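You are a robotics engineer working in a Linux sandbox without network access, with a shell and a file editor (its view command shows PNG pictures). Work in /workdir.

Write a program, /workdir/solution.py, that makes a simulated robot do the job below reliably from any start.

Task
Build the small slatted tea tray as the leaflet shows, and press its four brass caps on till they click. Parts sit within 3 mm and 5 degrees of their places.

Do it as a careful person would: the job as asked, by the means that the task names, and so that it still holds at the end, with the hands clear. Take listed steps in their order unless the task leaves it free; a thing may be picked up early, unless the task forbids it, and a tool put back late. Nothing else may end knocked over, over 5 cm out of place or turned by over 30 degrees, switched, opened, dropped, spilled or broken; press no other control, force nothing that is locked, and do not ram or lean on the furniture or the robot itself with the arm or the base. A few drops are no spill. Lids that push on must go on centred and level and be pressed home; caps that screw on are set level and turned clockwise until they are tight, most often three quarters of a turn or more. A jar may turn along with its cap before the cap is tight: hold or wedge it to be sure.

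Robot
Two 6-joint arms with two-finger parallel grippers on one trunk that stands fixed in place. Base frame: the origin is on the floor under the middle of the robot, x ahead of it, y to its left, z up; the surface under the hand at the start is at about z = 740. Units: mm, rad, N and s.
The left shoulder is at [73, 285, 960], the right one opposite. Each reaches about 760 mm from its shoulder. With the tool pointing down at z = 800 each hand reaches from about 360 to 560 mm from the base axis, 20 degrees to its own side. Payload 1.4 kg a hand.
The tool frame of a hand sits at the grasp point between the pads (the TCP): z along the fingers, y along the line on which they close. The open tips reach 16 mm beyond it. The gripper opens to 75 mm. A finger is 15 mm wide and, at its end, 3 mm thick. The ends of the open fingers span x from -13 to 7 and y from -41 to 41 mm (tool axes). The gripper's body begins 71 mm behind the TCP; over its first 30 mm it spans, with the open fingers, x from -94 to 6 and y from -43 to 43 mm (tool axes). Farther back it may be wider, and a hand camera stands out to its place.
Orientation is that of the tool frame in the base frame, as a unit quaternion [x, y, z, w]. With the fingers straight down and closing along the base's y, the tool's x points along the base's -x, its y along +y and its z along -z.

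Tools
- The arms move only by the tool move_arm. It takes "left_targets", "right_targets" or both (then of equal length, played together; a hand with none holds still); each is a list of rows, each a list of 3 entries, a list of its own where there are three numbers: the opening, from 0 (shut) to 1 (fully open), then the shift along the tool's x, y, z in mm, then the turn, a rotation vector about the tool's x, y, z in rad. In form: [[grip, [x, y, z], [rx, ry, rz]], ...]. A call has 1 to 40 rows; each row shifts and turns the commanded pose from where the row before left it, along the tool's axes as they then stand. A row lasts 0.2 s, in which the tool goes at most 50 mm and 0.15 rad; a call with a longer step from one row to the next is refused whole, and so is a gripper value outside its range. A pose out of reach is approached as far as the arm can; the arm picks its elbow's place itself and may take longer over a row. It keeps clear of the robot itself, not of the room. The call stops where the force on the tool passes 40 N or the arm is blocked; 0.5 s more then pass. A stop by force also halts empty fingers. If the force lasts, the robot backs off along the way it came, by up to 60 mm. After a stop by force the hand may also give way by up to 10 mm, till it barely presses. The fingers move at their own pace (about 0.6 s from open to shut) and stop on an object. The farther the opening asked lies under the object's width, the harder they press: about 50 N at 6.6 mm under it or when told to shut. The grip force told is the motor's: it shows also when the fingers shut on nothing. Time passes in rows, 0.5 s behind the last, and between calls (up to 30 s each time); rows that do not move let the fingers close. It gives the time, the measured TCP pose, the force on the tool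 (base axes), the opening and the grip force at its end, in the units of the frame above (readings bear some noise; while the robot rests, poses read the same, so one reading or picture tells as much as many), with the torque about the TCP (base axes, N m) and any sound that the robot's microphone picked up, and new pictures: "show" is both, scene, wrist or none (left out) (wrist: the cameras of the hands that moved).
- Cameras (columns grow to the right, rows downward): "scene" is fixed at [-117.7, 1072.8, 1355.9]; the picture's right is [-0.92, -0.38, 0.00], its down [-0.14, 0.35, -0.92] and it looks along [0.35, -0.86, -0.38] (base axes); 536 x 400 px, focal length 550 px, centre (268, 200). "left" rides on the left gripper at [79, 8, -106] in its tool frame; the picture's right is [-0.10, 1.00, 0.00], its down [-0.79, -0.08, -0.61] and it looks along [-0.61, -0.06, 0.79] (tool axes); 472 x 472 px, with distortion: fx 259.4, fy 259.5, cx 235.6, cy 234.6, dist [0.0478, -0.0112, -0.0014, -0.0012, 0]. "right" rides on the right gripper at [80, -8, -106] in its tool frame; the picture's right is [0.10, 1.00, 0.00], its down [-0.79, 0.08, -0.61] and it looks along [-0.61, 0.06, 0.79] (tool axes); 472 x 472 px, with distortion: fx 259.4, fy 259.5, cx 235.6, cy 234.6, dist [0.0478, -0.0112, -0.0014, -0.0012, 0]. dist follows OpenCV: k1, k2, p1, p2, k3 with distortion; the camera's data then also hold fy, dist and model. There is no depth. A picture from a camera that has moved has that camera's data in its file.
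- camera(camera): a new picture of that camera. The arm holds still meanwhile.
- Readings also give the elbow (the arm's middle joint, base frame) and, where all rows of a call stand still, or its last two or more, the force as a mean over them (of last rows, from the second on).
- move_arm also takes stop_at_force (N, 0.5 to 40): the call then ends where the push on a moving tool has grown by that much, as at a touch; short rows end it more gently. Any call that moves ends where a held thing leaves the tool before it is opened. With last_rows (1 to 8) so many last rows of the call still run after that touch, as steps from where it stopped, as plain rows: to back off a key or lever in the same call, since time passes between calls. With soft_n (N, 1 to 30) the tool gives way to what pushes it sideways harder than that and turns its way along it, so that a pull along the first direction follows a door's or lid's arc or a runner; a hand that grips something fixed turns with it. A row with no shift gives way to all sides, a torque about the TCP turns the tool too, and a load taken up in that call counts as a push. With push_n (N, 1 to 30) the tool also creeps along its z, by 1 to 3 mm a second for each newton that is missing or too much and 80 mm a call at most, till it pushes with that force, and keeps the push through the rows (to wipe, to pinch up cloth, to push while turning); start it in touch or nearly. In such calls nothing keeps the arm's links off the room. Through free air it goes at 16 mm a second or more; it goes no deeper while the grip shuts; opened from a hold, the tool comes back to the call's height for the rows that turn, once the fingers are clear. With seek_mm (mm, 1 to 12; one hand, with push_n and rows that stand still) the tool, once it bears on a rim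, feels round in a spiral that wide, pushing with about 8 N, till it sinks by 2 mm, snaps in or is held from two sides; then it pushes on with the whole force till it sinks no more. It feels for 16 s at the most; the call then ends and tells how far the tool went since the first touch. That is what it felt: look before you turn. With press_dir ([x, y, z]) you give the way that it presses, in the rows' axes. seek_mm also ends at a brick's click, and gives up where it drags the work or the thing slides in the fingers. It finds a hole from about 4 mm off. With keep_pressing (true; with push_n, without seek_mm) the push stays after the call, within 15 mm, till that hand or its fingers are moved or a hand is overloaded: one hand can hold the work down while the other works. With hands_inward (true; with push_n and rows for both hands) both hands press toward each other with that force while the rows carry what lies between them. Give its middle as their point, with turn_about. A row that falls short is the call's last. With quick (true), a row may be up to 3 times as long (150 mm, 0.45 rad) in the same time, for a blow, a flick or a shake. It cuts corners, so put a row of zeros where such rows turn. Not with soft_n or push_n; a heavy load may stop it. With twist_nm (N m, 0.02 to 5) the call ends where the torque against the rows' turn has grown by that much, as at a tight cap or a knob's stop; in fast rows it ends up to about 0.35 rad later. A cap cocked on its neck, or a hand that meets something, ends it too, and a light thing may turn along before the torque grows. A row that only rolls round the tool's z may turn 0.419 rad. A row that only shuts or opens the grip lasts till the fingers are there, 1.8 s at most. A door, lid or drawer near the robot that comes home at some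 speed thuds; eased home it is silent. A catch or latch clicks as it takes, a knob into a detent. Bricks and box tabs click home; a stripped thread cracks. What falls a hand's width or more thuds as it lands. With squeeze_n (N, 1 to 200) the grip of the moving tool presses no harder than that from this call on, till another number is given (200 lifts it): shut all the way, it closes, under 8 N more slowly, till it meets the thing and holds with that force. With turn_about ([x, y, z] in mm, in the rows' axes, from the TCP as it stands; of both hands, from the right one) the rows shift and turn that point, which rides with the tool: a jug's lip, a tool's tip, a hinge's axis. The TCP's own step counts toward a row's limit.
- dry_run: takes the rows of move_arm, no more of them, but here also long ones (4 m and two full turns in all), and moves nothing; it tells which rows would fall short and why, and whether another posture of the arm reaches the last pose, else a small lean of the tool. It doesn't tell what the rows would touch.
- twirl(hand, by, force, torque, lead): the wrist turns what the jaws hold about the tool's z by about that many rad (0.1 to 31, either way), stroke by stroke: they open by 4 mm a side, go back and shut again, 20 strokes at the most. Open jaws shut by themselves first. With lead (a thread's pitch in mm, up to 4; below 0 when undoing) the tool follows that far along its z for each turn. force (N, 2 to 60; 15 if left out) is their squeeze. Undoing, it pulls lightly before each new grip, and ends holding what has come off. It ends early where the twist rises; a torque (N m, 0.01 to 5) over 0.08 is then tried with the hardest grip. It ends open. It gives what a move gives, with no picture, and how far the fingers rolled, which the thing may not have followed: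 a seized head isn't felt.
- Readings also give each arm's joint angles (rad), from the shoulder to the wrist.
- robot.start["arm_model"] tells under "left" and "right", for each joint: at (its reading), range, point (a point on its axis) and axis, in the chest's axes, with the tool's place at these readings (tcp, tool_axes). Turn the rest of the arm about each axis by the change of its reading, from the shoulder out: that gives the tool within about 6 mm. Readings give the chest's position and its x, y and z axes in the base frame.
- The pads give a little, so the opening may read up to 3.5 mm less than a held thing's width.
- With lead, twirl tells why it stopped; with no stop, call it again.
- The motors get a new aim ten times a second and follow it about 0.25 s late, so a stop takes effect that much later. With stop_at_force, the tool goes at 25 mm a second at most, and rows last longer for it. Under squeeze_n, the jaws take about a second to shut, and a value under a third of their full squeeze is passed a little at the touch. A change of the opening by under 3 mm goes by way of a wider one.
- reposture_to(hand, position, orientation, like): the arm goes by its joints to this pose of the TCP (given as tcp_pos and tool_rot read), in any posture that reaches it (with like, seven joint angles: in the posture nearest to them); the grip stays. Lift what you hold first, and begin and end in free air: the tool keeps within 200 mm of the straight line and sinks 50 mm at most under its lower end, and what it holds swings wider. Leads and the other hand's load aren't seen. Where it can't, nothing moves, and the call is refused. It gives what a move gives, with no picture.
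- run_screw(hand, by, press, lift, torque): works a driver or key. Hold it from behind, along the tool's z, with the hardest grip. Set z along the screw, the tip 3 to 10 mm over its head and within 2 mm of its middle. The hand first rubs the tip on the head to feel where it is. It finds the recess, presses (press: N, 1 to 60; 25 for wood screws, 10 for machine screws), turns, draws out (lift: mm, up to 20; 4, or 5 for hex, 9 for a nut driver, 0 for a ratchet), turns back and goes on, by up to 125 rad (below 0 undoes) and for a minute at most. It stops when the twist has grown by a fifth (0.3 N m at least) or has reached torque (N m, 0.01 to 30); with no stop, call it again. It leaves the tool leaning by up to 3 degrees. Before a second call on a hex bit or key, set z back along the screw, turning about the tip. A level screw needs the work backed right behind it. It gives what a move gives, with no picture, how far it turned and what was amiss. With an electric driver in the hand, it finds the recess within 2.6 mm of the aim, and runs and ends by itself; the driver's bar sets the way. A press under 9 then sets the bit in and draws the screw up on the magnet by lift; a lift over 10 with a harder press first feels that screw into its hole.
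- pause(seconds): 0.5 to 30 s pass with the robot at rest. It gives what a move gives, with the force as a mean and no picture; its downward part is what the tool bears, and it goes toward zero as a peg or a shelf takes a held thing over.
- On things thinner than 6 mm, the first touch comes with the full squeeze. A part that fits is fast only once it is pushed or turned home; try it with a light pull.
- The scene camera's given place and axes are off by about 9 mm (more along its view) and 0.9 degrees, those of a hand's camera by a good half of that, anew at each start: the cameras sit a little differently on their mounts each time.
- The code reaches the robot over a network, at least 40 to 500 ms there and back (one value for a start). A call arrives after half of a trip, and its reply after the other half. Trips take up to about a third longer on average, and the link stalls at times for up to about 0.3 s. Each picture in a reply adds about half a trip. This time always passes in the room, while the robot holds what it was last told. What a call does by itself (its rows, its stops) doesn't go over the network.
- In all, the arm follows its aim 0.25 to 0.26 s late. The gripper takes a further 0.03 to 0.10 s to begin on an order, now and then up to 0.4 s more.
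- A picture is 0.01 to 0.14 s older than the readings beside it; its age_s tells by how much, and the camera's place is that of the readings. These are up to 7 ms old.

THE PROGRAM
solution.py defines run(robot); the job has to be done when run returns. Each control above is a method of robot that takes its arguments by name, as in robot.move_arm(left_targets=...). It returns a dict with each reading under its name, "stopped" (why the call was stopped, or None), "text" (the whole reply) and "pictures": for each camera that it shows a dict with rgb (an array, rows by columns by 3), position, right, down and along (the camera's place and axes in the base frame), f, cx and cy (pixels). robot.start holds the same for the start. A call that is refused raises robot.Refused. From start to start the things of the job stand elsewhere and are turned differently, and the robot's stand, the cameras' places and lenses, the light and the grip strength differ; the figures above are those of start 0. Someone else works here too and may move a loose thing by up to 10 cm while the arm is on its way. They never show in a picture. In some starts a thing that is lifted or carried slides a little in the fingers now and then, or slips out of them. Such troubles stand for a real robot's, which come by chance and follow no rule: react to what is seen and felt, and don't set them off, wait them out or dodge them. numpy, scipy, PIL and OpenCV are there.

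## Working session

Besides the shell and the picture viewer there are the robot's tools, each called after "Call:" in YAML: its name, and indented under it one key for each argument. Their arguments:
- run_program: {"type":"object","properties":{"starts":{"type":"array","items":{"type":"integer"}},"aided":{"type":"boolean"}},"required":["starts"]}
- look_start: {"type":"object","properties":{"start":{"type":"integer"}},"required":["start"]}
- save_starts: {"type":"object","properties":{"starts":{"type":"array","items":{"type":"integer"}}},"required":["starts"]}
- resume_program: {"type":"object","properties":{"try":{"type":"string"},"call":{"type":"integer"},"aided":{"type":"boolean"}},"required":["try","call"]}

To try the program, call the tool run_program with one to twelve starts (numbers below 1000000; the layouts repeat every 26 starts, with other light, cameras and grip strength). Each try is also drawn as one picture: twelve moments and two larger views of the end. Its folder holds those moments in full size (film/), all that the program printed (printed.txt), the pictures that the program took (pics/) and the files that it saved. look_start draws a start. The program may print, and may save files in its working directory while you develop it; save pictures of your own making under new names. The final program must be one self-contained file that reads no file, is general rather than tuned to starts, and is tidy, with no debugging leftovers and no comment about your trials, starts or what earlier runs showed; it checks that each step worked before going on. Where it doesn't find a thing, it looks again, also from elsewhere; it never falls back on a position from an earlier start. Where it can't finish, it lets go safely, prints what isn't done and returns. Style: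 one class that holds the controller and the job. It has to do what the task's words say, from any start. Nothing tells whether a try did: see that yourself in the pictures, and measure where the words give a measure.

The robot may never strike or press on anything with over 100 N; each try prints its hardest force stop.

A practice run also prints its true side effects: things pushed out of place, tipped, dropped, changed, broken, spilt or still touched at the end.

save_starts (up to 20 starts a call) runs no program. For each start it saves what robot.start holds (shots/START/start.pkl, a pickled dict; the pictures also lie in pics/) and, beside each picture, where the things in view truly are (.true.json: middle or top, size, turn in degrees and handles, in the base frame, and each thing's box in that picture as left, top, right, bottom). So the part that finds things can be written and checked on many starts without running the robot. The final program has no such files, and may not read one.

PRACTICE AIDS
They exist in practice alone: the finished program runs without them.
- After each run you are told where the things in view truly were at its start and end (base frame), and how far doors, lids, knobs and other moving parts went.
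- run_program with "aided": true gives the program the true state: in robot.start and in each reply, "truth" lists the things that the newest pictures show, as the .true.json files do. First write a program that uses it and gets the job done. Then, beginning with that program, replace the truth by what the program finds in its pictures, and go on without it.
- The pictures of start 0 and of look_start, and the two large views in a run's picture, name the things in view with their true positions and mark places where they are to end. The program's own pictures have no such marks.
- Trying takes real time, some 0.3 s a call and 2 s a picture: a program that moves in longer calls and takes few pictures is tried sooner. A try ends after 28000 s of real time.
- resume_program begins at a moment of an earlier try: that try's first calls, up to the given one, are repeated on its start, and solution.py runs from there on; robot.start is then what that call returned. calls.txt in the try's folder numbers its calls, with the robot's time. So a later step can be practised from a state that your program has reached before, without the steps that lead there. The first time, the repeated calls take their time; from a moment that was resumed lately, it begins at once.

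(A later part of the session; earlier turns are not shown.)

```bash
cd /workdir && sed -n 1560,1660p solution.py && sed -n 1800,2188p solution.py
```

```text
                self.parts.append(part)

    def examine(self, views, thing, others):
        """Fits a thing in the two views that show its place best, and scores it."""
        for view in best_views(views, thing.kind, thing.place)[:2]:
            doubt = thing.doubt + 3 * carried(MODEL_DOUBT, inverse(thing.place) @ view.camera)
            thing.score += self.observe(view, thing, (doubt, 2 * doubt), others, 0.55).merit / 2

    def identify(self, part):
        """Tells from close by which way up a part lies."""
        kind, others = plain_kind(part.kind), self.things(part)
        middle = apply(part.place, Z * SIZES[part.kind][2] / 2)
        options = [make_thing(lie, flat_pose(*middle - Z * SIZES[lie][2] / 2, heading(part.place) + yaw))
                   for lie, yaw in LIES[kind]]
        for view in self.close_views(middle, 85 + SIZES[kind][0] / 2, 4):
            for option in options:
                doubt = option.doubt + doubt_of(1.5, 0.4)
                found = self.observe(view, option, (doubt, 2 * doubt), others, 0.6)
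                option.score += evidence(view, option.kind, found.place)
        best = max(options, key=lambda option: option.score)
        part.kind, part.shape, part.place, part.sure, part.perch = best.kind, best.shape, best.place, True, None
        self.update_heights()

    @staticmethod
    def observe(view, thing, doubts, others, needed, margin=0.0):
        """Fits a thing in a view, where other things may hide it; it is put where it is seen if the fit is good."""
        guess = inverse(view.camera) @ thing.place
        found = fit(view, thing.shape, guess, doubts, blockers_of(thing, others, margin))
        found.good = found.merit > needed
        if found.good:
            whole = found.place, np.linalg.inv(found.prior + found.knowledge)
            place, thing.doubt = whole if thing.kind == 'frame' else tempered(found, guess)
            thing.place = view.camera @ place
        return found

    def observe_loose(self, view, thing, doubt):
        """Finds a loose thing anew. It may have been shifted, or may lie aslant; one on the tray goes by the tray."""
        if thing.perch is not None:
            self.observe_frame(view, doubt_of((3, 3, 2), (0.4, 0.4, 1)), thing)
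            thing.place = self.frame.place @ thing.perch
            return
        shifted = doubt + doubt_of((min(SIZES[thing.kind][0] / 8, 18) + 3, 6, 0), (0, 0, 4))
        doubts = (doubt, shifted) if 'cap' in thing.kind else (doubt, shifted, shifted + ASLANT)
        needed = {'bearer': 0.62, 'cap': 0.43}.get(plain_kind(thing.kind), 0.52)
        found = self.observe(view, thing, doubts, self.things(thing), needed)
        if not found.good:
            self.misses.append(thing)
            raise RuntimeError(f'the {thing.kind} is not where it was')
        thing.aslant = thing.aslant or found.surprise == 2

    def observe_frame(self, view, doubt, *others):
        """Finds the frame anew, and tells how much of its outline is in sight. A mere glimpse may not shift it far."""
        frame, needed = Record(**vars(self.frame)), 0.72 - 0.03 * min(self.troubles, 3)
        found = self.observe(view, frame, (doubt, doubt + PUSHED, doubt + 8 * PUSHED), others, needed, 1.0)
        shift = np.linalg.norm(to_step(inverse(self.frame.place) @ frame.place) * (1, 1, 1, 100, 100, 100))
        if found.seen < 52 and (shift > 4.5 or not found.good):
            return 0.0
        if not found.good:
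            raise RuntimeError('the frame is not where it was')
        self.frame.place, self.frame.doubt = frame.place, frame.doubt
        return found.seen

    def observe_held(self, view):
        """Measures how the part sits in the fingers, and tells whether that is well and it has not slid."""
        hand, part, before = view.hand, view.hand.held, view.hand.hold
        self.check_grip(hand)
        part.place = hand.tool @ before
        shares, needed = ((0, 0.3), 0.4) if plain_kind(part.kind) == 'cap' else ((0, 1, 5), 0.5)
        found = self.observe(view, part, [carried(hand.doubt + share * SLID, inverse(before)) for share in shares], [], needed)
        hand.hold, hand.doubt = inverse(hand.tool) @ part.place, SETTLED
        slide = to_step(hand.hold @ inverse(before))
        steady = (np.linalg.norm(slide[:3]) < (8 if part.kind == 'pan' else 3.5) and abs(slide[4]) < 0.07) or part.moves > 2
        tips = apply(inverse(hand.hold), hand_points(hand.width)[0])[:, 2].min()
        hand.too_low = tips < (2.2 if part.kind == 'cap' else -0.5)
        return found.good and steady and not hand.too_low and tips < SIZES[part.kind][2] - 3

    @staticmethod
    def check_grip(hand):
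        if hand.width < hand.held_width / 2:
            raise RuntimeError(f'the {hand.held.kind} has left the fingers')

    def things(self, *left_out):
        return [thing for thing in [self.frame] + self.parts
                if not any(thing is other for other in left_out + tuple(hand.held for hand in self.hands))]

    def open_seats(self, kind):
        return [seat for seat in self.seats if seat.kind == plain_kind(kind) and not seat.filled]

    def loose_parts(self, kind):
        return [part for part in self.parts if plain_kind(part.kind) == kind]

    def misses_at(self, part):
        """How often such a part was thought to be at this place and was not there."""
        return sum(miss.kind == part.kind and overlap(part, miss) for miss in self.misses)

    def update_heights(self):
        self.heights = relief(self.ground, self.things())

    # ------------------------------------------------------------ planning

    def pose_costs(self, hand, tools, openings, heights, seat=False):
    # ------------------------------------------------------------ taking and putting down

    def grasp(self, plan):
        """Looks at a thing twice on the way down to it, and closes the fingers on it."""
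        hand, part, side = plan.hand, plan.part, abs(plan.tool[2, 1])
        opening = jaws(plan.width, SIZES[part.kind][2], np.arcsin(side)).opening

        def over(height):
            tool = raised(grasping_pose(part.place, plan.tool), part.lift)
            return pose(height * unit(Z - tool[:3, 1] * tool[2, 1])) @ tool

        hand.grip = opening / FULL_OPENING
        if part is not self.frame and not part.aslant:
            part.place = resting(self.ground, part.kind, levelled(part.place)[None])[0]
        view, before = self.travel(hand, reachable(joints_for(hand, over(65))), look=True), part.place[:3, 3]
        self.observe_loose(view, part, loose_doubt(part.kind))
        if part.sure and np.linalg.norm(np.cross(part.place[:3, 3] - before, unit(before - view.camera[:3, 3]))) > 8:
            raise RuntimeError(f'the {part.kind} has been moved')
        self.observe_loose(self.land(hand, over(22), 2.0, look=True), part, part.doubt + doubt_of(0.3, 0.1))
        self.land(hand, over(20), 1.2, rise=12)
        leaning = [self.loaded(hand, over(0), [(PAD, -Z * 3 * ramp(side, 0.15, 0.4))])] * 3
        self.play(hand, [reachable(joints) for joints in [joints_for(hand, over(height)) for height in (13, 7, 3, 0)] + leaning])
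        for asked in (plan.width - 4.5, 0) if side > 0.2 else (0,):  # a slanting pad that misses sweeps the part along
            self.set_opening(hand, asked)
            if not -3.7 < hand.width - plan.width < 2.5 + side * SIZES[part.kind][2]:
                width = hand.width
                self.misses += [part] if part.perch is not None else []
                self.set_opening(hand, max(width + 6, opening))
                raise RuntimeError(f'the fingers closed to {width} mm on the {part.kind}')
        hold, unguided = inverse(hand.tool) @ part.place, np.array([1, 0, 1, 0, 1, 0])
        hand.held, hand.held_width, hand.origin = part, hand.width, part.place
        self.vacated.setdefault(plain_kind(part.kind), part.place)
        hand.hold = hold if part is self.frame or hand.width > plan.width + 1.5 else squared(hold, part.kind)
        hand.doubt = (carried(part.doubt, hold) * np.outer(unguided, unguided)
                      + doubt_of((0.5 + 2 * side, 0.4, 0.4 + 3 * side), (0.6 + 10 * side, 0.2 + 2 * side, 0.5)))
        self.update_heights()

    def pick(self, plan):
        """Takes a part up; tells whether it sits in the fingers as it should. After a low grip the next aims higher."""
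        hand = plan.hand
        self.grasp(plan)
        well = self.observe_held(self.rise(hand, 50, look=True))
        plan.part.lift += 2.0 * (hand.too_low and plan.part.kind == 'cap')
        return well and abs(hand.hold[1, 2]) < 0.1 and hand.width < plan.width + 0.3

    def let_go(self, hand, room=12):
        hand.held = None
        self.set_opening(hand, hand.width + room)
        self.update_heights()

    def put_down(self, hand):
        """Lays the held part on the best free spot. If need be it is let go a little aslant; it rights itself."""
        part = hand.held
        spots, onward = self.spots(part.kind)
        if not part.aslant:
            spots, onward = np.r_[spots, [hand.origin]], np.r_[onward, 70]
        slants, turns = np.array([0, 0.1, -0.1, 0.2, -0.2, 0.35, -0.35]), GRIPS[part.kind].turns
        length = max(np.ptp(apply(hand.hold, corners_of(part.kind))[:, 0]), 20)
        tools = spots[:, None, None] @ turns[:, None] @ [inverse(turned_about(PAD, Y * slant) @ hand.hold) for slant in slants]
        costs = self.pose_costs(hand, tools[None], np.array([hand.width + 12]), self.heights)[0] + (slants * length / 3) ** 2
        costs += (onward + np.linalg.norm(spots[:, :3, 3] - hand.tool[:3, 3], axis=1) / 300)[:, None, None]
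        if not np.isfinite(costs).any():
            raise RuntimeError(f'there is no spot for the {part.kind}')
        spot, turn, slant = np.unravel_index(costs.argmin(), costs.shape)
        place, tool = spots[spot] @ turns[turn], tools[spot, turn, slant]
        view = self.travel(hand, reachable(joints_for(hand, raised(tool, 40))), look=True)
        self.observe_held(view)
        tool = place @ inverse(turned_about(PAD, Y * slants[slant]) @ hand.hold)
        self.land(hand, raised(tool, 12), 2.5, tries=2)
        self.play(hand, self.column(hand, tool, 12, -1.5, 4.0))
        part.place, part.moves, part.aslant, part.sure, part.perch = place, part.moves + 1, False, False, None
        self.let_go(hand)
        self.observe_loose(self.rise(hand, 50, look=True), part, loose_doubt(part.kind))

    def rake(self, plan):
        """Hooks the shut fingers over a part and draws it along the ground, in strokes till it is far enough."""
        hand, part = plan.hand, plan.part

        def hooked(back, along, height):
            tool = levelled(start) @ plan.turn @ pose((0, along, height)) @ plan.tool @ pose(-Z * back)
            return reachable(joints_for(hand, tool))

        hand.grip, part.moves, mapped, start = 0.0, part.moves + 1, part.place, part.place
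        self.observe_loose(self.travel(hand, hooked(60, 0, 25), look=True), part, loose_doubt(part.kind))
        start, end = part.place, plan.pull - 3
        for _ in range(4):
            self.land(hand, tool_pose(hand, hooked(22, 0, 8)), 1.5, 12)
            way = [(15, 0, 6), (7, 0, 5), (0, 0, 4), (0, 0, 0)]
            way += [(0, along, -4.5) for along in np.linspace(0, end, int(end / 3) + 2)]
            way += [(0, end, -4.5), (0, end - 2, 3), (20, end, 8), (45, end, 20), (60, end, 25), (60, end, 25)]
            view = self.play(hand, [hooked(*stage) for stage in way], look=True)
            part.place = start @ plan.turn @ pose(Y * plan.pull) @ inverse(plan.turn)
            self.observe_loose(view, part, loose_doubt(part.kind))
            short = plan.pull - (inverse(start @ plan.turn) @ part.place)[1, 3]
            if short < 1.5 + plan.pull / 10:
                break
            end += min(short, 7)
        part.place = pose((mapped - start)[:3, 3]) @ part.place
        self.update_heights()

    def drag(self, plan):
        hand = plan.hand
        self.frame.moves += 1
        self.grasp(plan)
        way = between(levelled(self.frame.place), plan.goal, 30)
        grip = inverse(way[0]) @ raised(tool_pose(hand, hand.goal), -1)
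        self.play(hand, [reachable(joints_for(hand, place @ grip)) for place in way])
        hand.drift[:] = 0
        self.play(hand, [hand.joints])
        self.frame.place = levelled(hand.tool @ hand.hold)
        self.frame.place[2, 3] = way[0][2, 3]
        self.let_go(hand)
        self.observe_frame(self.rise(hand, 70, look=True), doubt_of((5, 5, 2), (0.4, 0.4, 2.5)))
        self.update_heights()

    def empty_hands(self):
        """After a setback: lays down what is still held, where it is if nothing better can be done, and draws clear."""
        for hand in self.hands:
            if hand.held and hand.width < hand.held_width / 2:
                self.let_go(hand)
            if hand.held and hand.held is not self.frame:
                try:
                    self.rise(hand, 40)
                    self.put_down(hand)
                except self.faults as trouble:
                    print('While putting down:', trouble)
            if hand.held:
                gap = clearance(self.heights, self.heights.fine, hand.tool @ hand.hold, outline_of(hand.held.kind))
                self.play(hand, self.column(hand, hand.tool, 0, -max(gap, 0), 5.0))
                self.let_go(hand)
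            if not hand.parked:
                self.rise(hand, 60)

    # ------------------------------------------------------------ building

    @staticmethod
    def loaded(hand, tool, loads):
        """The joint angles to ask for so that the soft arm, held at a pose, exerts forces at points of the tool."""
        joints = joints_for(hand, tool)
        torques = sum(slopes(lambda angles: apply(tool_pose(hand, angles), point), joints)[1].T @ force
                      for point, force in loads)
        return joints + torques / STIFFNESS

    def mouth_for(self, hand, seat):
        """Where in the frame the held part goes into its seat, turned the way that suits the arm; None if none does."""
        places = seat.place @ GRIPS[seat.kind].turns
        costs = self.seat_pose_costs(hand, self.frame.place, (self.frame.place @ places @ inverse(hand.hold))[None],
                                     np.array([hand.width + 4]), self.heights)[0]
        return raised(places[costs.argmin()], seat.entry) if costs.min() < np.inf else None

    def insert(self, hand, seat, mouth):
        """Sets the held part into its seat; tells whether that was done, or whether it has slid and must be taken anew."""
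        part = hand.held
        self.frame.place = levelled(self.frame.place)

        def over(height):
            return raised(self.frame.place @ mouth @ inverse(hand.hold), height)

        aside = over(0)[:3, 1] * 65 * (part.kind == 'pan')  # the pan would hide the frame from the camera
        for offset in sorted((aside, -aside), key=lambda offset: offset @ (over(0)[:3, 3] - hand.root)):
            view = self.travel(hand, reachable(joints_for(hand, pose(offset) @ over(45))), look=True)
            if not self.observe_held(view):
                return False
            if self.observe_frame(view, doubt_of((3, 3, 2), (0.4, 0.4, 1.0)), part) > 20:
                break
        self.play(hand, paced([hand.goal, reachable(joints_for(hand, over(35)))]))
        for attempt in range(5):
            view = self.land(hand, over(16 if part.kind == 'cap' else 8), 1.5, look=True, tries=1)
            self.check_grip(hand)
            if part.kind != 'cap' and not self.observe_held(view):
                return False
            doubt = doubt_of((2, 2, 0.5), (0.1, 0.1, 1)) if attempt else doubt_of(1.0, 0.3)
            self.observe_frame(view, self.frame.doubt + doubt, part)
            if self.try_seat(hand, seat, self.frame.place @ mouth, attempt):
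                self.release(hand, seat)
                return True
        raise RuntimeError(f'the {part.kind} does not go into its seat')

    def try_seat(self, hand, seat, mouth, attempt):
        """One try at bringing the held part home; if it fails, the part is lifted out again."""
        kind, self.clicked = seat.kind, False
        seat.tries += attempt > 0
        aim = AIMS[(seat.tries - 1) % len(AIMS)] * AIM_SHARES[kind] * (attempt > 0)
        shift, depth = self.enter(hand, mouth, aim, seat.tries)
        tool = mouth @ pose((*shift, -seat.entry)) @ inverse(hand.hold)
        if kind == 'cap' and self.press(hand, tool, seat.tries):
            seat.clicked = True
            return True
        if kind != 'cap' and depth > ENTERED[kind]:
            self.lower(hand, tool, seat.entry - depth)
            depth = self.sunk(hand, mouth)[1]
            if depth > seat.entry - 5:
                return True
        self.play(hand, self.column(hand, tool, seat.entry - depth, seat.entry + 12, 12.0))
        return False

    def enter(self, hand, mouth, aim, attempt):
        """Feels the held part into the mouth of its seat."""
        kind = hand.held.kind
        stages = np.array(ENTRIES[kind], float)
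        stages[:, :3] += aim
        half = np.array(SIZES[kind]) * (0.5, 0.5, 0)

        def row(stage, a, b):
            toe, heel = half * (a, b, 1), half * (-a, b, 1)
            tilt = rotation(Y * np.radians(stage[4]) * a) @ rotation(-X * np.radians(stage[3]) * b)
            place = mouth @ pose(toe + stage[:3] * (a, b, 1) - tilt @ toe, tilt)
            return self.loaded(hand, place @ inverse(hand.hold),
                               [(apply(hand.hold, toe), mouth[:3, :3] @ (stage[5:8] * (a, b, 1))),
                                (apply(hand.hold, heel), mouth[:3, :3] @ (0, stage[8] * b, stage[9]))])

        rooms = [min(joint_room(np.array([row(stage, *signs) for stage in stages])).min(), 0.1) for signs in SIGNS]
        choice = [signs for signs, room in zip(SIGNS, rooms) if room > max(rooms) - 0.03]
        signs = choice[attempt % len(choice)] if stages[:, 3:5].any() else SIGNS[0]
        start = tool_pose(hand, row(stages[0] * (np.arange(10) < 5), *signs))
        drop = 7 - stages[0, 2]
        self.land(hand, raised(start, drop), 1.0, tries=6)
        self.play(hand, self.column(hand, start, drop, 0, 4.0)
                  + [row(stage, *signs) for pair in zip(stages, stages[1:]) for stage in np.linspace(*pair, 4)[1:]])
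        return self.sunk(hand, mouth)

    @staticmethod
    def sunk(hand, mouth):
        """How far the held part is off the middle of a seat's mouth, and how deep its highest bottom corner is in it."""
        reached = inverse(mouth) @ hand.tool @ hand.hold
        return reached[:2, 3], -apply(reached, corners_of(hand.held.kind)[:4])[:, 2].max()

    def lower(self, hand, tool, height):
        """Lowers a part that has entered its seat, circling a little so that it does not jam."""
        shifts = [(1.5 * np.cos(1.2 * number), 1.5 * np.sin(1.2 * number), max(height - 2.5 * number, -1))
                  for number in range(max(int(height / 2.5), 0) + 5)]
        self.play(hand, [self.loaded(hand, pose(shift) @ tool, [(PAD, -2 * Z)]) for shift in shifts]
                  + [joints_for(hand, raised(tool, -1))] * 2)

    def press(self, hand, tool, attempt):
        """Presses a cap harder and harder, but only till it clicks; much more would pop it off."""
        def rows(start, end):
            return [self.loaded(hand, raised(tool, 2), [(apply(hand.hold, Z * 4), -Z * force)])
                    for force in np.linspace(start, end, 6)[1:]]

        last = 2
        for force in (9, 14, 19)[:2 + (attempt > 1)]:
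            self.play(hand, rows(last, force))
            last = force
            if self.clicked:
                break
        self.play(hand, rows(last, 1.5))
        return self.clicked

    def release(self, hand, seat):
        """Lets go of a part in its seat, and sees that it has stayed there."""
        part = hand.held
        part.place = self.frame.place @ seat.place
        self.let_go(hand, SIZES['slat'][1] + 4 - hand.width if part.kind == 'slat' else 10)
        view = self.rise(hand, 50, look=True)
        self.observe_frame(view, self.frame.doubt + doubt_of((2, 2, 1.5), (0.4, 0.4, 1)), part)
        self.parts = [other for other in self.parts if other is not part]
        if not (self.review(seat, view) or self.review(seat)):
            raise RuntimeError(f'the {part.kind} is not seen at its seat')

    def mark(self, seat, filled):
        if filled and not seat.filled:
            self.troubles = 0
        seat.filled = filled
        self.frame.shape = tray_shape(self.seats)
        self.update_heights()

    def seat_views(self, seat, share):
        """Views of a point at some share of the way from the frame's middle to a seat, each corrected by the frame."""
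        self.frame.place = levelled(self.frame.place)
        shape = tray_shape(self.seats, seat)
        for view in self.close_views(apply(self.frame.place, seat.place[:3, 3] * (share, share, 1)), 190, 4):
            frame = Record(**{**vars(self.frame), 'shape': shape})
            self.observe(view, frame, [doubt_of((3, 3, 2), (0.4, 0.4, 1))] * 2, [], 0.62)
            view.camera = self.frame.place @ inverse(frame.place) @ view.camera
            yield view

    def review(self, seat, *views):
        """Tells whether a further part is on the tray. In its seat, that counts as filled; elsewhere, the part as loose."""
        if seat.clicked:
            views = chain(views, self.seat_views(seat, 1.0), self.seat_views(seat, 0.7))
            seat.clicked = any(dome_shown(view, self.frame.place @ seat.place) > 0.55 for view in views)
            self.mark(seat, seat.clicked)
            if seat.filled:
                return True
        views, frame, shape = list(self.seat_views(seat, 0.4)), self.frame.place, SHAPES[seat.kind]
        if not views:
            return False
        known = [make_thing('frame', frame)] + [part for part in self.parts if part.score > 0.85 and not part.aslant]
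        known += [make_thing(other.kind, frame @ other.place) for other in self.seats if other.filled]
        news = [novelties(view, known, shape) for view in views]
        stray = max((seek(news, self.heights, kind, frame, self.random) for kind in STRAYS.get(seat.kind, [seat.kind])),
                    key=lambda part: part.score)
        home = novelty_scores(news, shape, scattered(seat.kind, (frame @ seat.place)[None], 0.2, self.random, 300), 0.8).max()
        if seat.kind != 'cap' and home > max(stray.score - 0.12, 0.2):
            self.mark(seat, True)
        elif stray.score > STRAY_SCORES[seat.kind] + 0.04 * self.misses_at(stray):
            stray.sure = seat.kind != 'cap'
            self.parts = [part for part in self.parts if not (part.kind == seat.kind and coincide(part, stray))] + [stray]
            self.update_heights()
            return True
        return seat.filled

    def fetch(self, parts, seat=None):
        """Brings one of some parts a step on: into the seat, the right way up, or to a better place."""
        plan = self.plan(parts, seat)
        rake = None if plan else self.plan_rake(parts)
        hand, part = (plan or rake).hand, (plan or rake).part
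        if part.moves > 4:
            raise RuntimeError(f'the {part.kind} has been shifted too often')
        if plain_kind(part.kind) in LIES and not part.sure:
            return self.identify(part)
        if rake:
            return self.rake(rake)
        if self.pick(plan) and plan.direct:
            if part.kind in TURNED:
                part.kind, quarter_turn = TURNED[part.kind]
                part.shape, part.sure, hand.hold = SHAPES[part.kind], False, hand.hold @ quarter_turn
            elif (mouth := self.mouth_for(hand, seat)) is not None and self.insert(hand, seat, mouth):
                return
        self.put_down(hand)

    def bring_frame_near(self):
        while len(self.open_seats('slat')) == 6 and (lane := self.plan_drag()):
            self.lane = lane
            if lane.in_way:
                self.fetch(lane.in_way)
            else:
                self.drag(lane)
        self.lane = None

    def account_for_parts(self):
        """Looks on the tray for parts that have been handled and are not plainly on the table."""
        for kind in dict.fromkeys(seat.kind for seat in self.seats if seat.kind in self.vacated):
            if sum(part.score > 0.78 for part in self.loose_parts(kind)) < len(self.open_seats(kind)):
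                self.review(self.open_seats(kind)[0])
        self.lay_strays_flat()

    def lay_strays_flat(self):
        while strays := [part for part in self.parts if part.aslant]:
            self.fetch([max(strays, key=lambda part: part.place[2, 3])])

    def fill_seats(self):
        for seat in self.seats:
            while not seat.filled:
                if not self.loose_parts(seat.kind):
                    raise RuntimeError(f'no {seat.kind} is in sight')
                self.fetch(self.loose_parts(seat.kind), seat)
                self.lay_strays_flat()

    def inspect(self):
        if not all([self.review(seat) for seat in self.seats if seat.kind == 'cap']):
            raise RuntimeError('a cap has come off')

    def build(self):
        for _ in range(SETBACKS):
            try:
                self.empty_hands()
                if self.frame:
                    self.take_stock(self.look_round())
                    self.account_for_parts()
                else:
                    self.take_stock(self.calibrate())
                self.bring_frame_near()
                self.fill_seats()
                self.inspect()
                break
            except self.faults as trouble:
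                print('Setback:', trouble)
                if self.lane:
                    self.frame.moves += 1
                self.lane, self.troubles = None, self.troubles + 1
                if self.troubles > 7:
                    break
        self.finish()

    def finish(self):
        try:
            self.empty_hands()
            for hand in sorted(self.hands, key=lambda hand: hand.parked):
                self.park(hand, ASIDE)
        except self.faults as trouble:
            print('While drawing back:', trouble)
        missing = [seat.kind for seat in self.seats if not seat.filled]
        print('Not done. Still to be set in: ' + ', '.join(missing) if missing else 'The tray is built.')


def run(robot):
    TrayBuilder(robot).build()
```

```bash
cd /workdir; cat t73.py; echo ------; cat t74.py; ls; ls tries 2>/dev/null | tail -20
```

```text
import sys
exec(open('rp.py').read())
run,start,k=sys.argv[1],int(sys.argv[2]),int(sys.argv[3]);x,y,yaw=map(float,sys.argv[4:7]);ns=list(map(int,sys.argv[7:]))
j,V,byn=replay(run,start)
for i,s in enumerate(j.seats): s.filled=i<9
j.frame.shape=tray_shape(j.seats)
T0=flat_pose(x,y,740,np.radians(yaw));j.frame.place=T0.copy()
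v=V(ns[0],22.5);hand=v.hand
seat=min(j.seats[9:11],key=lambda s:np.linalg.norm((T0@s.place-hand.tool)[:3,3]))
if k: 
    for s in j.seats[9:11]: s.filled=s is not seat
    j.frame.shape=tray_shape(j.seats)
rail=make_thing('rail',np.eye(4));best=None
for t in GRIPS['rail'].turns:
    p=raised(T0@seat.place@t,65);f=fit(v,rail.shape,inverse(v.camera)@p,[doubt_of((4,3,4),(2,3,2))]*2)
    if best is None or f.merit>best.merit: best=f
hold=inverse(hand.tool)@v.camera@best.place;print('rail',best.merit)
rich=make_shape('red',[j.frame.shape.pieces]+[moved(SHAPES['bearer'],s.place).pieces for s in j.seats[1:3]],j.frame.shape.boxes,vivid=j.frame.shape.vivid)
ims=[]
for i,n in enumerate(ns):
    v=V(n,22.5);rail.place=hand.tool@hold
    j.observe_frame(v,doubt_of((3,3,2),(.4,.4,1)) if i==0 else j.frame.doubt+(doubt_of((2,2,.5),(.1,.1,1)) if i>1 else doubt_of(1,.3)),rail)
    d=to_step(inverse(T0)@j.frame.place);off=(inverse(j.frame.place)@rail.place)[:3,3]-seat.place[:3,3]
    fr=Record(**{**vars(j.frame),'shape':rich});f=j.observe(v,fr,[doubt_of((4,3,2),(.4,.4,1))]*2,[rail],0,1.0);e=to_step(inverse(T0)@fr.place)
    print(n,'est',d[:3].round(1),np.degrees(d[3:]).round(1),'sd',np.sqrt(np.diag(j.frame.doubt))[:3].round(2),'rail off',off.round(1),'| rich',e[:3].round(1),np.degrees(e[3:]).round(1),round(f.merit,2))
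    ims.append(overlay(v,[(rich,inverse(v.camera)@j.frame.place)])[:520,:760])
while len(ims)%2: ims.append(ims[0]*0)
cv2.imwrite('v/a.png',np.vstack([np.hstack(ims[i:i+2]) for i in range(0,min(len(ims),4),2)]))
------
import sys
exec(open('rp.py').read())
run,start=sys.argv[1],int(sys.argv[2]);x,y,yaw=map(float,sys.argv[3:6])
j,V,byn=replay(run,start);T0=flat_pose(x,y,740,np.radians(yaw));ims=[]
for arg in sys.argv[6:]:
    k,*ns=map(int,arg.split(','))
    for i,s in enumerate(j.seats): s.filled=i<9
    v=V(ns[0],22.5);hand=v.hand
    seat=min(j.seats[9:11],key=lambda s:np.linalg.norm((T0@s.place-hand.tool)[:3,3]))
    if k: 
        for s in j.seats[9:11]: s.filled=s is not seat
    sh=j.frame.shape=tray_shape(j.seats);j.frame.place=T0.copy()
    rail=make_thing('rail',np.eye(4));best=None
    for t in GRIPS['rail'].turns:
        p=raised(T0@seat.place@t,65);f=fit(v,rail.shape,inverse(v.camera)@p,[doubt_of((4,3,4),(2,3,2))]*2)
        if best is None or f.merit>best.merit: best=f
    hold=inverse(hand.tool)@v.camera@best.place;print(run,'rail merit',round(best.merit,2),'seat',seat.place[0,3])
    P=np.vstack([sh.pieces]+[moved(SHAPES['bearer'],s.place).pieces for s in j.seats[1:3]])
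    P[np.abs(P[:,3])>.9,11]*=.15
    rich=make_shape('red',[P],sh.boxes,vivid=sh.vivid)
    for i,n in enumerate(ns):
        v=V(n,22.5);rail.place=hand.tool@hold
        f=fit(v,rail.shape,inverse(v.camera)@rail.place,[doubt_of((1,.4,1),(.5,1,.5))]*2);rail.place=v.camera@f.place;rm=f.merit
        j.observe_frame(v,doubt_of((3,3,2),(.4,.4,1)) if i==0 else j.frame.doubt+(doubt_of((2,2,.5),(.1,.1,1)) if i>1 else doubt_of(1,.3)),rail)
        res=[]
        for dx in (-9,-6,-3,0,3,6,9):
            fr=Record(**{**vars(j.frame),'shape':rich,'place':j.frame.place@pose((dx,0,0))});f=j.observe(v,fr,[doubt_of((1.5,1,1),(.2,.2,.5))],[rail],0,1.0);res.append((f.support,fr.place))
        m,good=max(res,key=lambda r:r[0])
        o=lambda F:(lambda M:np.r_[M[:3,3]-seat.place[:3,3],(np.degrees(heading(M)-ROUND)+90)%180-90].round(1))(inverse(F)@rail.place)
        print(' ',n,'rail',round(rm,2),'off(est)',o(j.frame.place),'off(rich)',o(good),round(m,2),'rich-T0',to_step(inverse(T0)@good)[:3].round(1))
        if i<2: ims.append(overlay(v,[(rich,inverse(v.camera)@good),(rail.shape,inverse(v.camera)@rail.place)])[:560,100:800])
cv2.imwrite(f'v/r{start}.png',np.vstack([np.hstack(ims[i:i+2]) for i in range(0,len(ims),2)]))
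a.txt
allmock.sh
b.txt
base.py
boards_0.pkl
cal009.pkl
dev.py
dev_old.py
devbase.py
ds.py
e1.py
e2.py
e3.py
e4.py
e5.py
ed.py
ev.pkl
exp2.py
exp3.py
exp4.py
exp5.py
final_v1.py
final_v2.py
final_v3.py
fit0.py
fr.npy
held.pkl
kin.py
lay.py
lg.sh
m1.pkl
m1.py
m2.py
m3.py
m4.py
m5.py
m_a.txt
m_b.txt
meas.pkl
mem.txt
mk.sh
mock.py
mont.py
o1.py
o1.txt
o10.py
o2.py
o2.txt
o3.py
o4.py
o5.py
o6.py
o7.py
o8.py
o9.py
off.py
opts.py
p1.py
p2.py
p3.py
p4.py
p5.py
picks.pkl
pics
plot.py
plotlay.py
rp.py
runs
rv.py
seq.py
sg.pkl
shots
solution.py
src
src_ctx10
src_ctx11
src_ctx12
src_ctx5
src_ctx6
src_ctx7
src_ctx8
src_ctx9
st1.py
start0
t1.py
t10.py
t11.py
t12.py
t13.py
t14.py
t15.py
t16.py
t17.py
t18.py
t19.py
t2.py
t20.py
t21.py
t22.py
t23.py
t24.py
t25.py
t26.py
t27.py
t28.py
t29.py
t3.py
t30.py
t31.py
t32.py
t33.py
t34.py
t35.py
t36.py
t37.py
t38.py
t39.py
t4.py
t40.py
t41.py
t42.py
t43.py
t44.py
t45.py
t46.py
t47.py
t48.py
t49.py
t5.py
t50.py
t51.py
t52.py
t53.py
t54.py
t55.py
t56.py
t57.py
t58.py
t59.py
t6.py
t60.py
t61.py
t62.py
t63.py
t64.py
t65.py
t66.py
t67.py
t68.py
t69.py
t7.py
t70.py
t71.py
t72.py
t73.py
t74.py
t8.py
t9.py
v
vd.py
vis0.py
world.py
```

```bash
cd /workdir && cat mk.sh; echo -----; cat rp.py; echo -----; cat dev.py | head -150; echo -----; cat opts.py; echo ----; cat o9.py; ls runs | tail -22
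```

```text
#!/bin/bash
# mk.sh [opts.py] : dev build ; mk.sh final : final build
cd /workdir
if [ "$1" = final ]; then cat src/[a-e]_*.py > solution.py; else cat src/[a-e]_*.py dev.py ${1:-opts.py} > solution.py; fi
python3 -c "import ast;ast.parse(open('solution.py').read())" && wc -l solution.py
-----
# replay helpers for final-build runs: j,V=replay(run) ; V[n]() gives the view of picture n
exec(open('off.py').read())
import json,os
def replay(run,start):
    st=pickle.load(open(f'shots/{start%26}/start.pkl','rb'))
    def pic(f):
        d=json.load(open(f[:-4]+'.json'));d['rgb']=cv2.imread(f)[...,::-1].copy();return d
    fs=sorted([f for f in glob.glob(f'runs/{run}/pics/*.png') if 'scene' not in f and '/000' not in f],key=lambda f:int(os.path.basename(f).split('_')[0]))
    j=TrayBuilder(Record(start=st,Refused=KeyError)); queue=list(fs)
    def get(f,width):
        hand=j.hands['right' in os.path.basename(f)];p=pic(f)
        cam=pose(p['position'],np.array([p['right'],p['down'],p['along']]).T)
        u,_,w=np.linalg.svd(cam[:3,:3]);cam[:3,:3]=u@w
        hand.joints=hand.goal=solve(hand.root,cam@inverse(hand.given_mount));hand.width=width;hand.tool=tool_pose(hand,hand.joints)
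        j.reply={'pictures':{hand.name:p}};v=j.view(hand);v.n=int(os.path.basename(f).split('_')[0]);return v
    j.play=lambda hand,path,look=False: get(queue.pop(0),hand.grip*75) if look else None
    j.route=lambda hand,end:[end,end]
    j.first=j.calibrate()
    byn={int(os.path.basename(f).split('_')[0]):f for f in fs}
    return j,lambda n,width=0.0:get(byn[n],width),byn
-----


# ================================================================ DEV ONLY
import pickle, time as _t, traceback, builtins
np.set_printoptions(precision=1, suppress=True, linewidth=200)
LOG = open('log.txt', 'w')
D = Record(job=None, n=0, calls=0, views=[], opts={}, fits=[], odd=set(), setbacks=0, truth=None, tries={})
def log(*a):
    t = D.job.reply['time_s'] if D.job and D.job.reply else 0
    builtins.print(f'[{D.calls} {t:.0f}s]', *a, file=LOG, flush=True)
def print(*a, **k):
    log('PRINT', *a)
    if a and a[0] == 'Setback:':
        D.setbacks += 1
        import sys
        log('   at', ' < '.join(f'{f.name}:{f.lineno}' for f in traceback.extract_tb(sys.exc_info()[2])[::-1] if f.name not in ('g', 'f')))
    builtins.print(*a, **k)
def fmt(step): return f'{step[:3]} {np.degrees(step[3:])}'
def overlay(v, items):
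    S = 2
    im = cv2.resize(np.clip(balanced(v.rgb)[..., ::-1], 0, 255).astype(np.uint8), None, fx=S, fy=S, interpolation=cv2.INTER_CUBIC)
    for it in items:
        e = visible_edges(v, *it)
        for u, o in zip(e.pixels, e.outline):
            cv2.circle(im, tuple(((u + .5) * S * 16 - 8).astype(int)), 12, (0, 255, 0) if o else (255, 255, 0), -1, cv2.LINE_AA, 4)
    return im[:700]
def truth_near(kind, place):
    best = None
    mid = apply(place, Z * (33 if kind == 'frame' else SIZES[kind][2] / 2))
    for t in (D.truth or []):
        if plain_kind(kind) in t['name'] and 'board' not in t['name'] and 'centre' in t:
            d = mid - t['centre']
            if best is None or np.linalg.norm(d) < np.linalg.norm(best[0]): best = d, t
    return best
def vs_truth(kind, place):
    b = truth_near(kind, place)
    return '' if b is None else f'| err {b[0]}'
_observe = TrayBuilder.observe
def observe(view, thing, doubt, others, needed, margin=0.0):
    before = thing.place
    f = _observe(view, thing, doubt, others, needed, margin)
    import sys
    who = sys._getframe(1).f_code.co_name
    if hasattr(view, 'n') and who != 'examine':
        bl = [(inverse(view.camera @ f.place) @ o.place, o.shape.boxes + [[-margin], [margin]]) for o in others]
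        if who != 'identify':
            if who != 'review' or not any(i[0] is thing.shape for i in view.items): view.items.append((thing.shape, f.place, bl))
            if not D.opts.get('quiet'): cv2.imwrite(f'v{view.n:03d}.jpg', overlay(view, view.items), [1, 85])
            log(f'  v{view.n} {who[8:] if who.startswith('observe') else who} {thing.kind} mer {f.merit:.2f} sup {f.support:.2f} s{f.surprise} n {f.seen:.0f} moved', fmt(to_step(inverse(before) @ thing.place)), 'sd', np.sqrt(np.diag(thing.doubt))[:3], vs_truth(thing.kind, thing.place), '' if f.good else 'BAD')
        D.fits.append(Record(n=view.n, who=who, kind=thing.kind, before=before, place=view.camera @ f.place, doubt=doubt, others=[(o.kind if hasattr(o, 'kind') else 'frame', o.place) for o in others], merit=f.merit, filled=[s.filled for s in D.job.seats], errors=view.hand.errors))
    return f
TrayBuilder.observe = staticmethod(observe)
_view = TrayBuilder.view
def view(self, hand):
    v = _view(self, hand); D.n += 1; v.n = D.n; v.items = []
    D.truth = self.reply.get('truth')
    D.views.append(Record(n=v.n, png=cv2.imencode('.png', self.reply['pictures'][hand.name]['rgb'])[1], lens=v.lens, joints=v.joints, width=v.width, hand=hand.number, truth=D.truth, call=D.calls))
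    return v
TrayBuilder.view = view
def wrap(name, before=None, after=None):
    f = getattr(TrayBuilder, name)
    def g(self, *a, **k):
        if before: before(self, *a, **k)
        r = f(self, *a, **k)
        if after: after(self, r, *a, **k)
        return r
    setattr(TrayBuilder, name, g)
def a_play(s, r, hand, path, look=False, **k):
    if D.opts.get('moves') and s.heights is not None:
        g = tool_pose(hand, hand.goal)
        log(f'    play {len(path)} z {g[2,3]-TABLE:.1f} off', hand.tool[:3, 3] - g[:3, 3], 'q', (hand.joints - hand.goal) * 1e3, 'F', np.round(s.reply[hand.name + '_contact_force']), 'w', hand.width)
wrap('play', after=a_play)
def a_stock(s, r, *a):
    log('STOCK', ' '.join(f'{p.kind}{np.round(p.place[:3,3]).astype(int).tolist()}:{p.score:.2f}' for p in s.parts))
    log('frame', s.frame.place[:3, 3], np.degrees(heading(s.frame.place)).round(1))
    dump()
wrap('take_stock', after=a_stock)
def b_grasp(s, plan):
    A = plan.tool[:3, :3]
    log(f'GRASP {plan.part.kind} {plan.hand.name} cost {plan.costs.min() if hasattr(plan, "costs") else 0:.1f} direct {getattr(plan, "direct", None)} at', plan.part.place[:3, 3], 'tool', plan.tool[:3, 3], 'lean', np.degrees(np.arcsin(A[2, 0])).round(), 'side', np.degrees(np.arcsin(A[2, 1])).round())
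wrap('grasp', before=b_grasp, after=lambda s, r, plan: log('  closed', plan.hand.width, 'hold', fmt(to_step(inverse(plan.tool @ np.eye(4)) @ inverse(plan.hand.hold)))))
wrap('pick', after=lambda s, r, plan: log('  picked', r, 'tips', apply(inverse(plan.hand.hold), hand_points(plan.hand.width)[0])[:, 2].min().round(1)))
wrap('insert', before=lambda s, hand, seat, mouth: log('INSERT', seat.kind, seat.place[:3, 3], 'q', np.round(joints_for(hand, s.frame.place @ mouth @ inverse(hand.hold)), 2).tolist()), after=lambda s, r, *a: log('  inserted', r))
def a_enter(s, r, hand, mouth, aim, attempt):
    D.tries[hand.held.kind] = D.tries.get(hand.held.kind, 0) + 1
    log(f'  enter {hand.held.kind} #{attempt} shift', r[0], f'depth {r[1]:.1f}', 'F', np.round(s.reply[hand.name + '_contact_force']))
wrap('enter', after=a_enter)
wrap('lower', after=lambda s, r, hand, tool, h: log('  lowered', (hand.tool[:3, 3] - tool[:3, 3]), 'F', np.round(s.reply[hand.name + '_contact_force'])))
wrap('press', after=lambda s, r, hand, *a: log('  press', r))
wrap('release', before=lambda s, hand, seat: log('  release at', fmt(to_step(inverse(s.frame.place @ seat.place) @ hand.tool @ hand.hold))))
wrap('identify', after=lambda s, r, part: log('IDENTIFY', part.kind, part.place[:3, 3], np.degrees(heading(part.place)).round(), vs_truth(part.kind, part.place)))
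wrap('rake', before=lambda s, plan: log('RAKE', plan.part.kind, plan.hand.name, plan.part.place[:3, 3], 'pull', plan.pull, 'tool z', plan.tool[:3, 2]), after=lambda s, r, plan: log('  raked', plan.part.place[:3, 3], vs_truth(plan.part.kind, plan.part.place)))
wrap('put_down', before=lambda s, hand: log('PUT DOWN', hand.held.kind))
wrap('drag', before=lambda s, plan: log('DRAG to', plan.goal[:3, 3], np.degrees(heading(plan.goal)).round()))
wrap('review', after=lambda s, r, seat, *v: log('  REVIEW', seat.kind, seat.place[:3, 3], r, seat.filled))
_seek = seek
def seek(news, heights, kind, frame, random):
    p = _seek(news, heights, kind, frame, random)
    log(f'  seek {kind} {p.score:.2f} at', p.perch[:3, 3], np.degrees(heading(p.perch)).round(), 'tilt', np.degrees(np.arccos(p.perch[2, 2])).round(), vs_truth(kind, p.place))
    if not D.opts.get('quiet'):
        for new in news:
            v = new.view; v.items = [i for i in v.items if len(i) == 3] + [(p.shape, inverse(v.camera) @ p.place)]
            cv2.imwrite(f'v{v.n:03d}.jpg', overlay(v, v.items[-1:]), [1, 85])
    return p
_ns = novelty_scores
def novelty_scores(news, shape, places, scale):
    r = _ns(news, shape, places, scale)
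    if len(places) == 301: log(f'  home {r.max():.2f}')
    return r
_insert = TrayBuilder.insert
def insert(s, hand, seat, mouth):
    todo = D.opts.get('drops', {}).get(seat.kind)
    share = todo.pop(0) if todo else None
    if share is None: return _insert(s, hand, seat, mouth)
    joints = reachable(joints_for(hand, raised(s.frame.place @ mouth @ inverse(hand.hold), 45)))
    path = paced(s.route(hand, joints))
    s.play(hand, path[:max(1, int(len(path) * share))])
    log('INJECTED DROP', seat.kind, share, (hand.tool @ hand.hold)[:3, 3])
    s.set_opening(hand, hand.width + 5); hand.grip = 0.; s.play(hand, s.column(hand, tool_pose(hand, hand.goal), 0, 12))
    s.play(hand, [hand.goal] * 3); s.troubles = max(s.troubles - 1, -1) if 0 else s.troubles
    raise RuntimeError('injected')
TrayBuilder.insert = insert
wrap('mark', after=lambda s, r, seat, filled: log('MARK', seat.kind, seat.place[:3, 3], filled))
wrap('regain', before=lambda s, hand: log('REGAIN'))
wrap('look_round', before=lambda s: log('LOOK ROUND'))
_land = TrayBuilder.land
def land(s, hand, tool, *a, **k):
    D.landing = []
    r = _land(s, hand, tool, *a, **k)
    L = D.landing; D.landing = None
    log('    land', ' '.join(f'{e}' for e, q, t in L), 'q', L[-1][1], 'trim', np.round(hand.trim * 1e3).astype(int))
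    if D.opts.get('moves'):
        for e, q, t in L: log('       ', e, q, t)
    return r
TrayBuilder.land = land
def a_play2(s, r, hand, path, look=False, **k):
    if getattr(D, 'landing', None) is not None and len(path) > 1:
        D.landing.append((hand.tool[:3, 3] - tool_pose(hand, hand.goal)[:3, 3], np.round((hand.joints - hand.goal) * 1e3).astype(int), np.round(hand.trim * 1e3).astype(int)))
wrap('play', after=a_play2)
def checkpoint(s, *a, **k):
    if getattr(D, 'ground', None) is not s.ground:
        D.ground, D.ground_at = s.ground, D.calls
        pickle.dump(s.ground, open(f'ground{D.calls}.pkl', 'wb'))
    state = {k: v for k, v in vars(s).items() if k not in ('robot', 'ground', 'heights', 'reply')}
    pickle.dump((state, D.ground_at), open(f'ck{D.calls}.pkl', 'wb'))
wrap('fetch', before=checkpoint)
def restore(s, run, call):
    state, at = pickle.load(open(f'/workdir/runs/{run}/ck{call}.pkl', 'rb'))
    vars(s).update(state); s.ground = pickle.load(open(f'/workdir/runs/{run}/ground{at}.pkl', 'rb')); s.update_heights(); D.calls = call
class Spy:
-----
OPTS=dict(setbacks=12)
----
def main(j):
    j.take_stock(j.calibrate())
    h=j.hands[0]
    T=tool_pose(h,np.array([-0.44,0.98,0.98,1.12,0.0,1.7]))
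    for T in (raised(T,15),):
        log('T',T[:3,3])
        j.travel(h,joints_for(h,raised(T,45)))
        for k in range(3):
            j.land(h,T,0.5,tries=3)
            j.rise(h,20)
            log('rise',(h.joints-h.goal)*1e3)
        for k in range(3):
            j.land(h,T,0.5,tries=1)
            j.play(h,[h.goal]*5);log('wait',(h.joints-h.goal)*1e3)
    j.rise(h,60)
    slat=min(j.parts,key=lambda p:p.place[0,3]+1000*(p.kind!='slat'))
    D.opts['moves']=1
    plan=j.plan_rake([slat]) if not j.plan([slat],j.seats[3]) else None
    if plan is None:
        slat.place=pose(X*-6)@slat.place;plan=j.plan_rake([slat]);slat.place=pose(X*6)@slat.place
    j.rake(plan)
OPTS=dict(main=main,moves=1)
036_start0
037_start14
037_start15
037_start16
037_start21
038_start30
038_start38
038_start41
039_start32
039_start34
039_start36
039_start37
040_start39
040_start45
040_start49
040_start51
041_start27
041_start31
041_start33
041_start35
041_start43
041_start46
```

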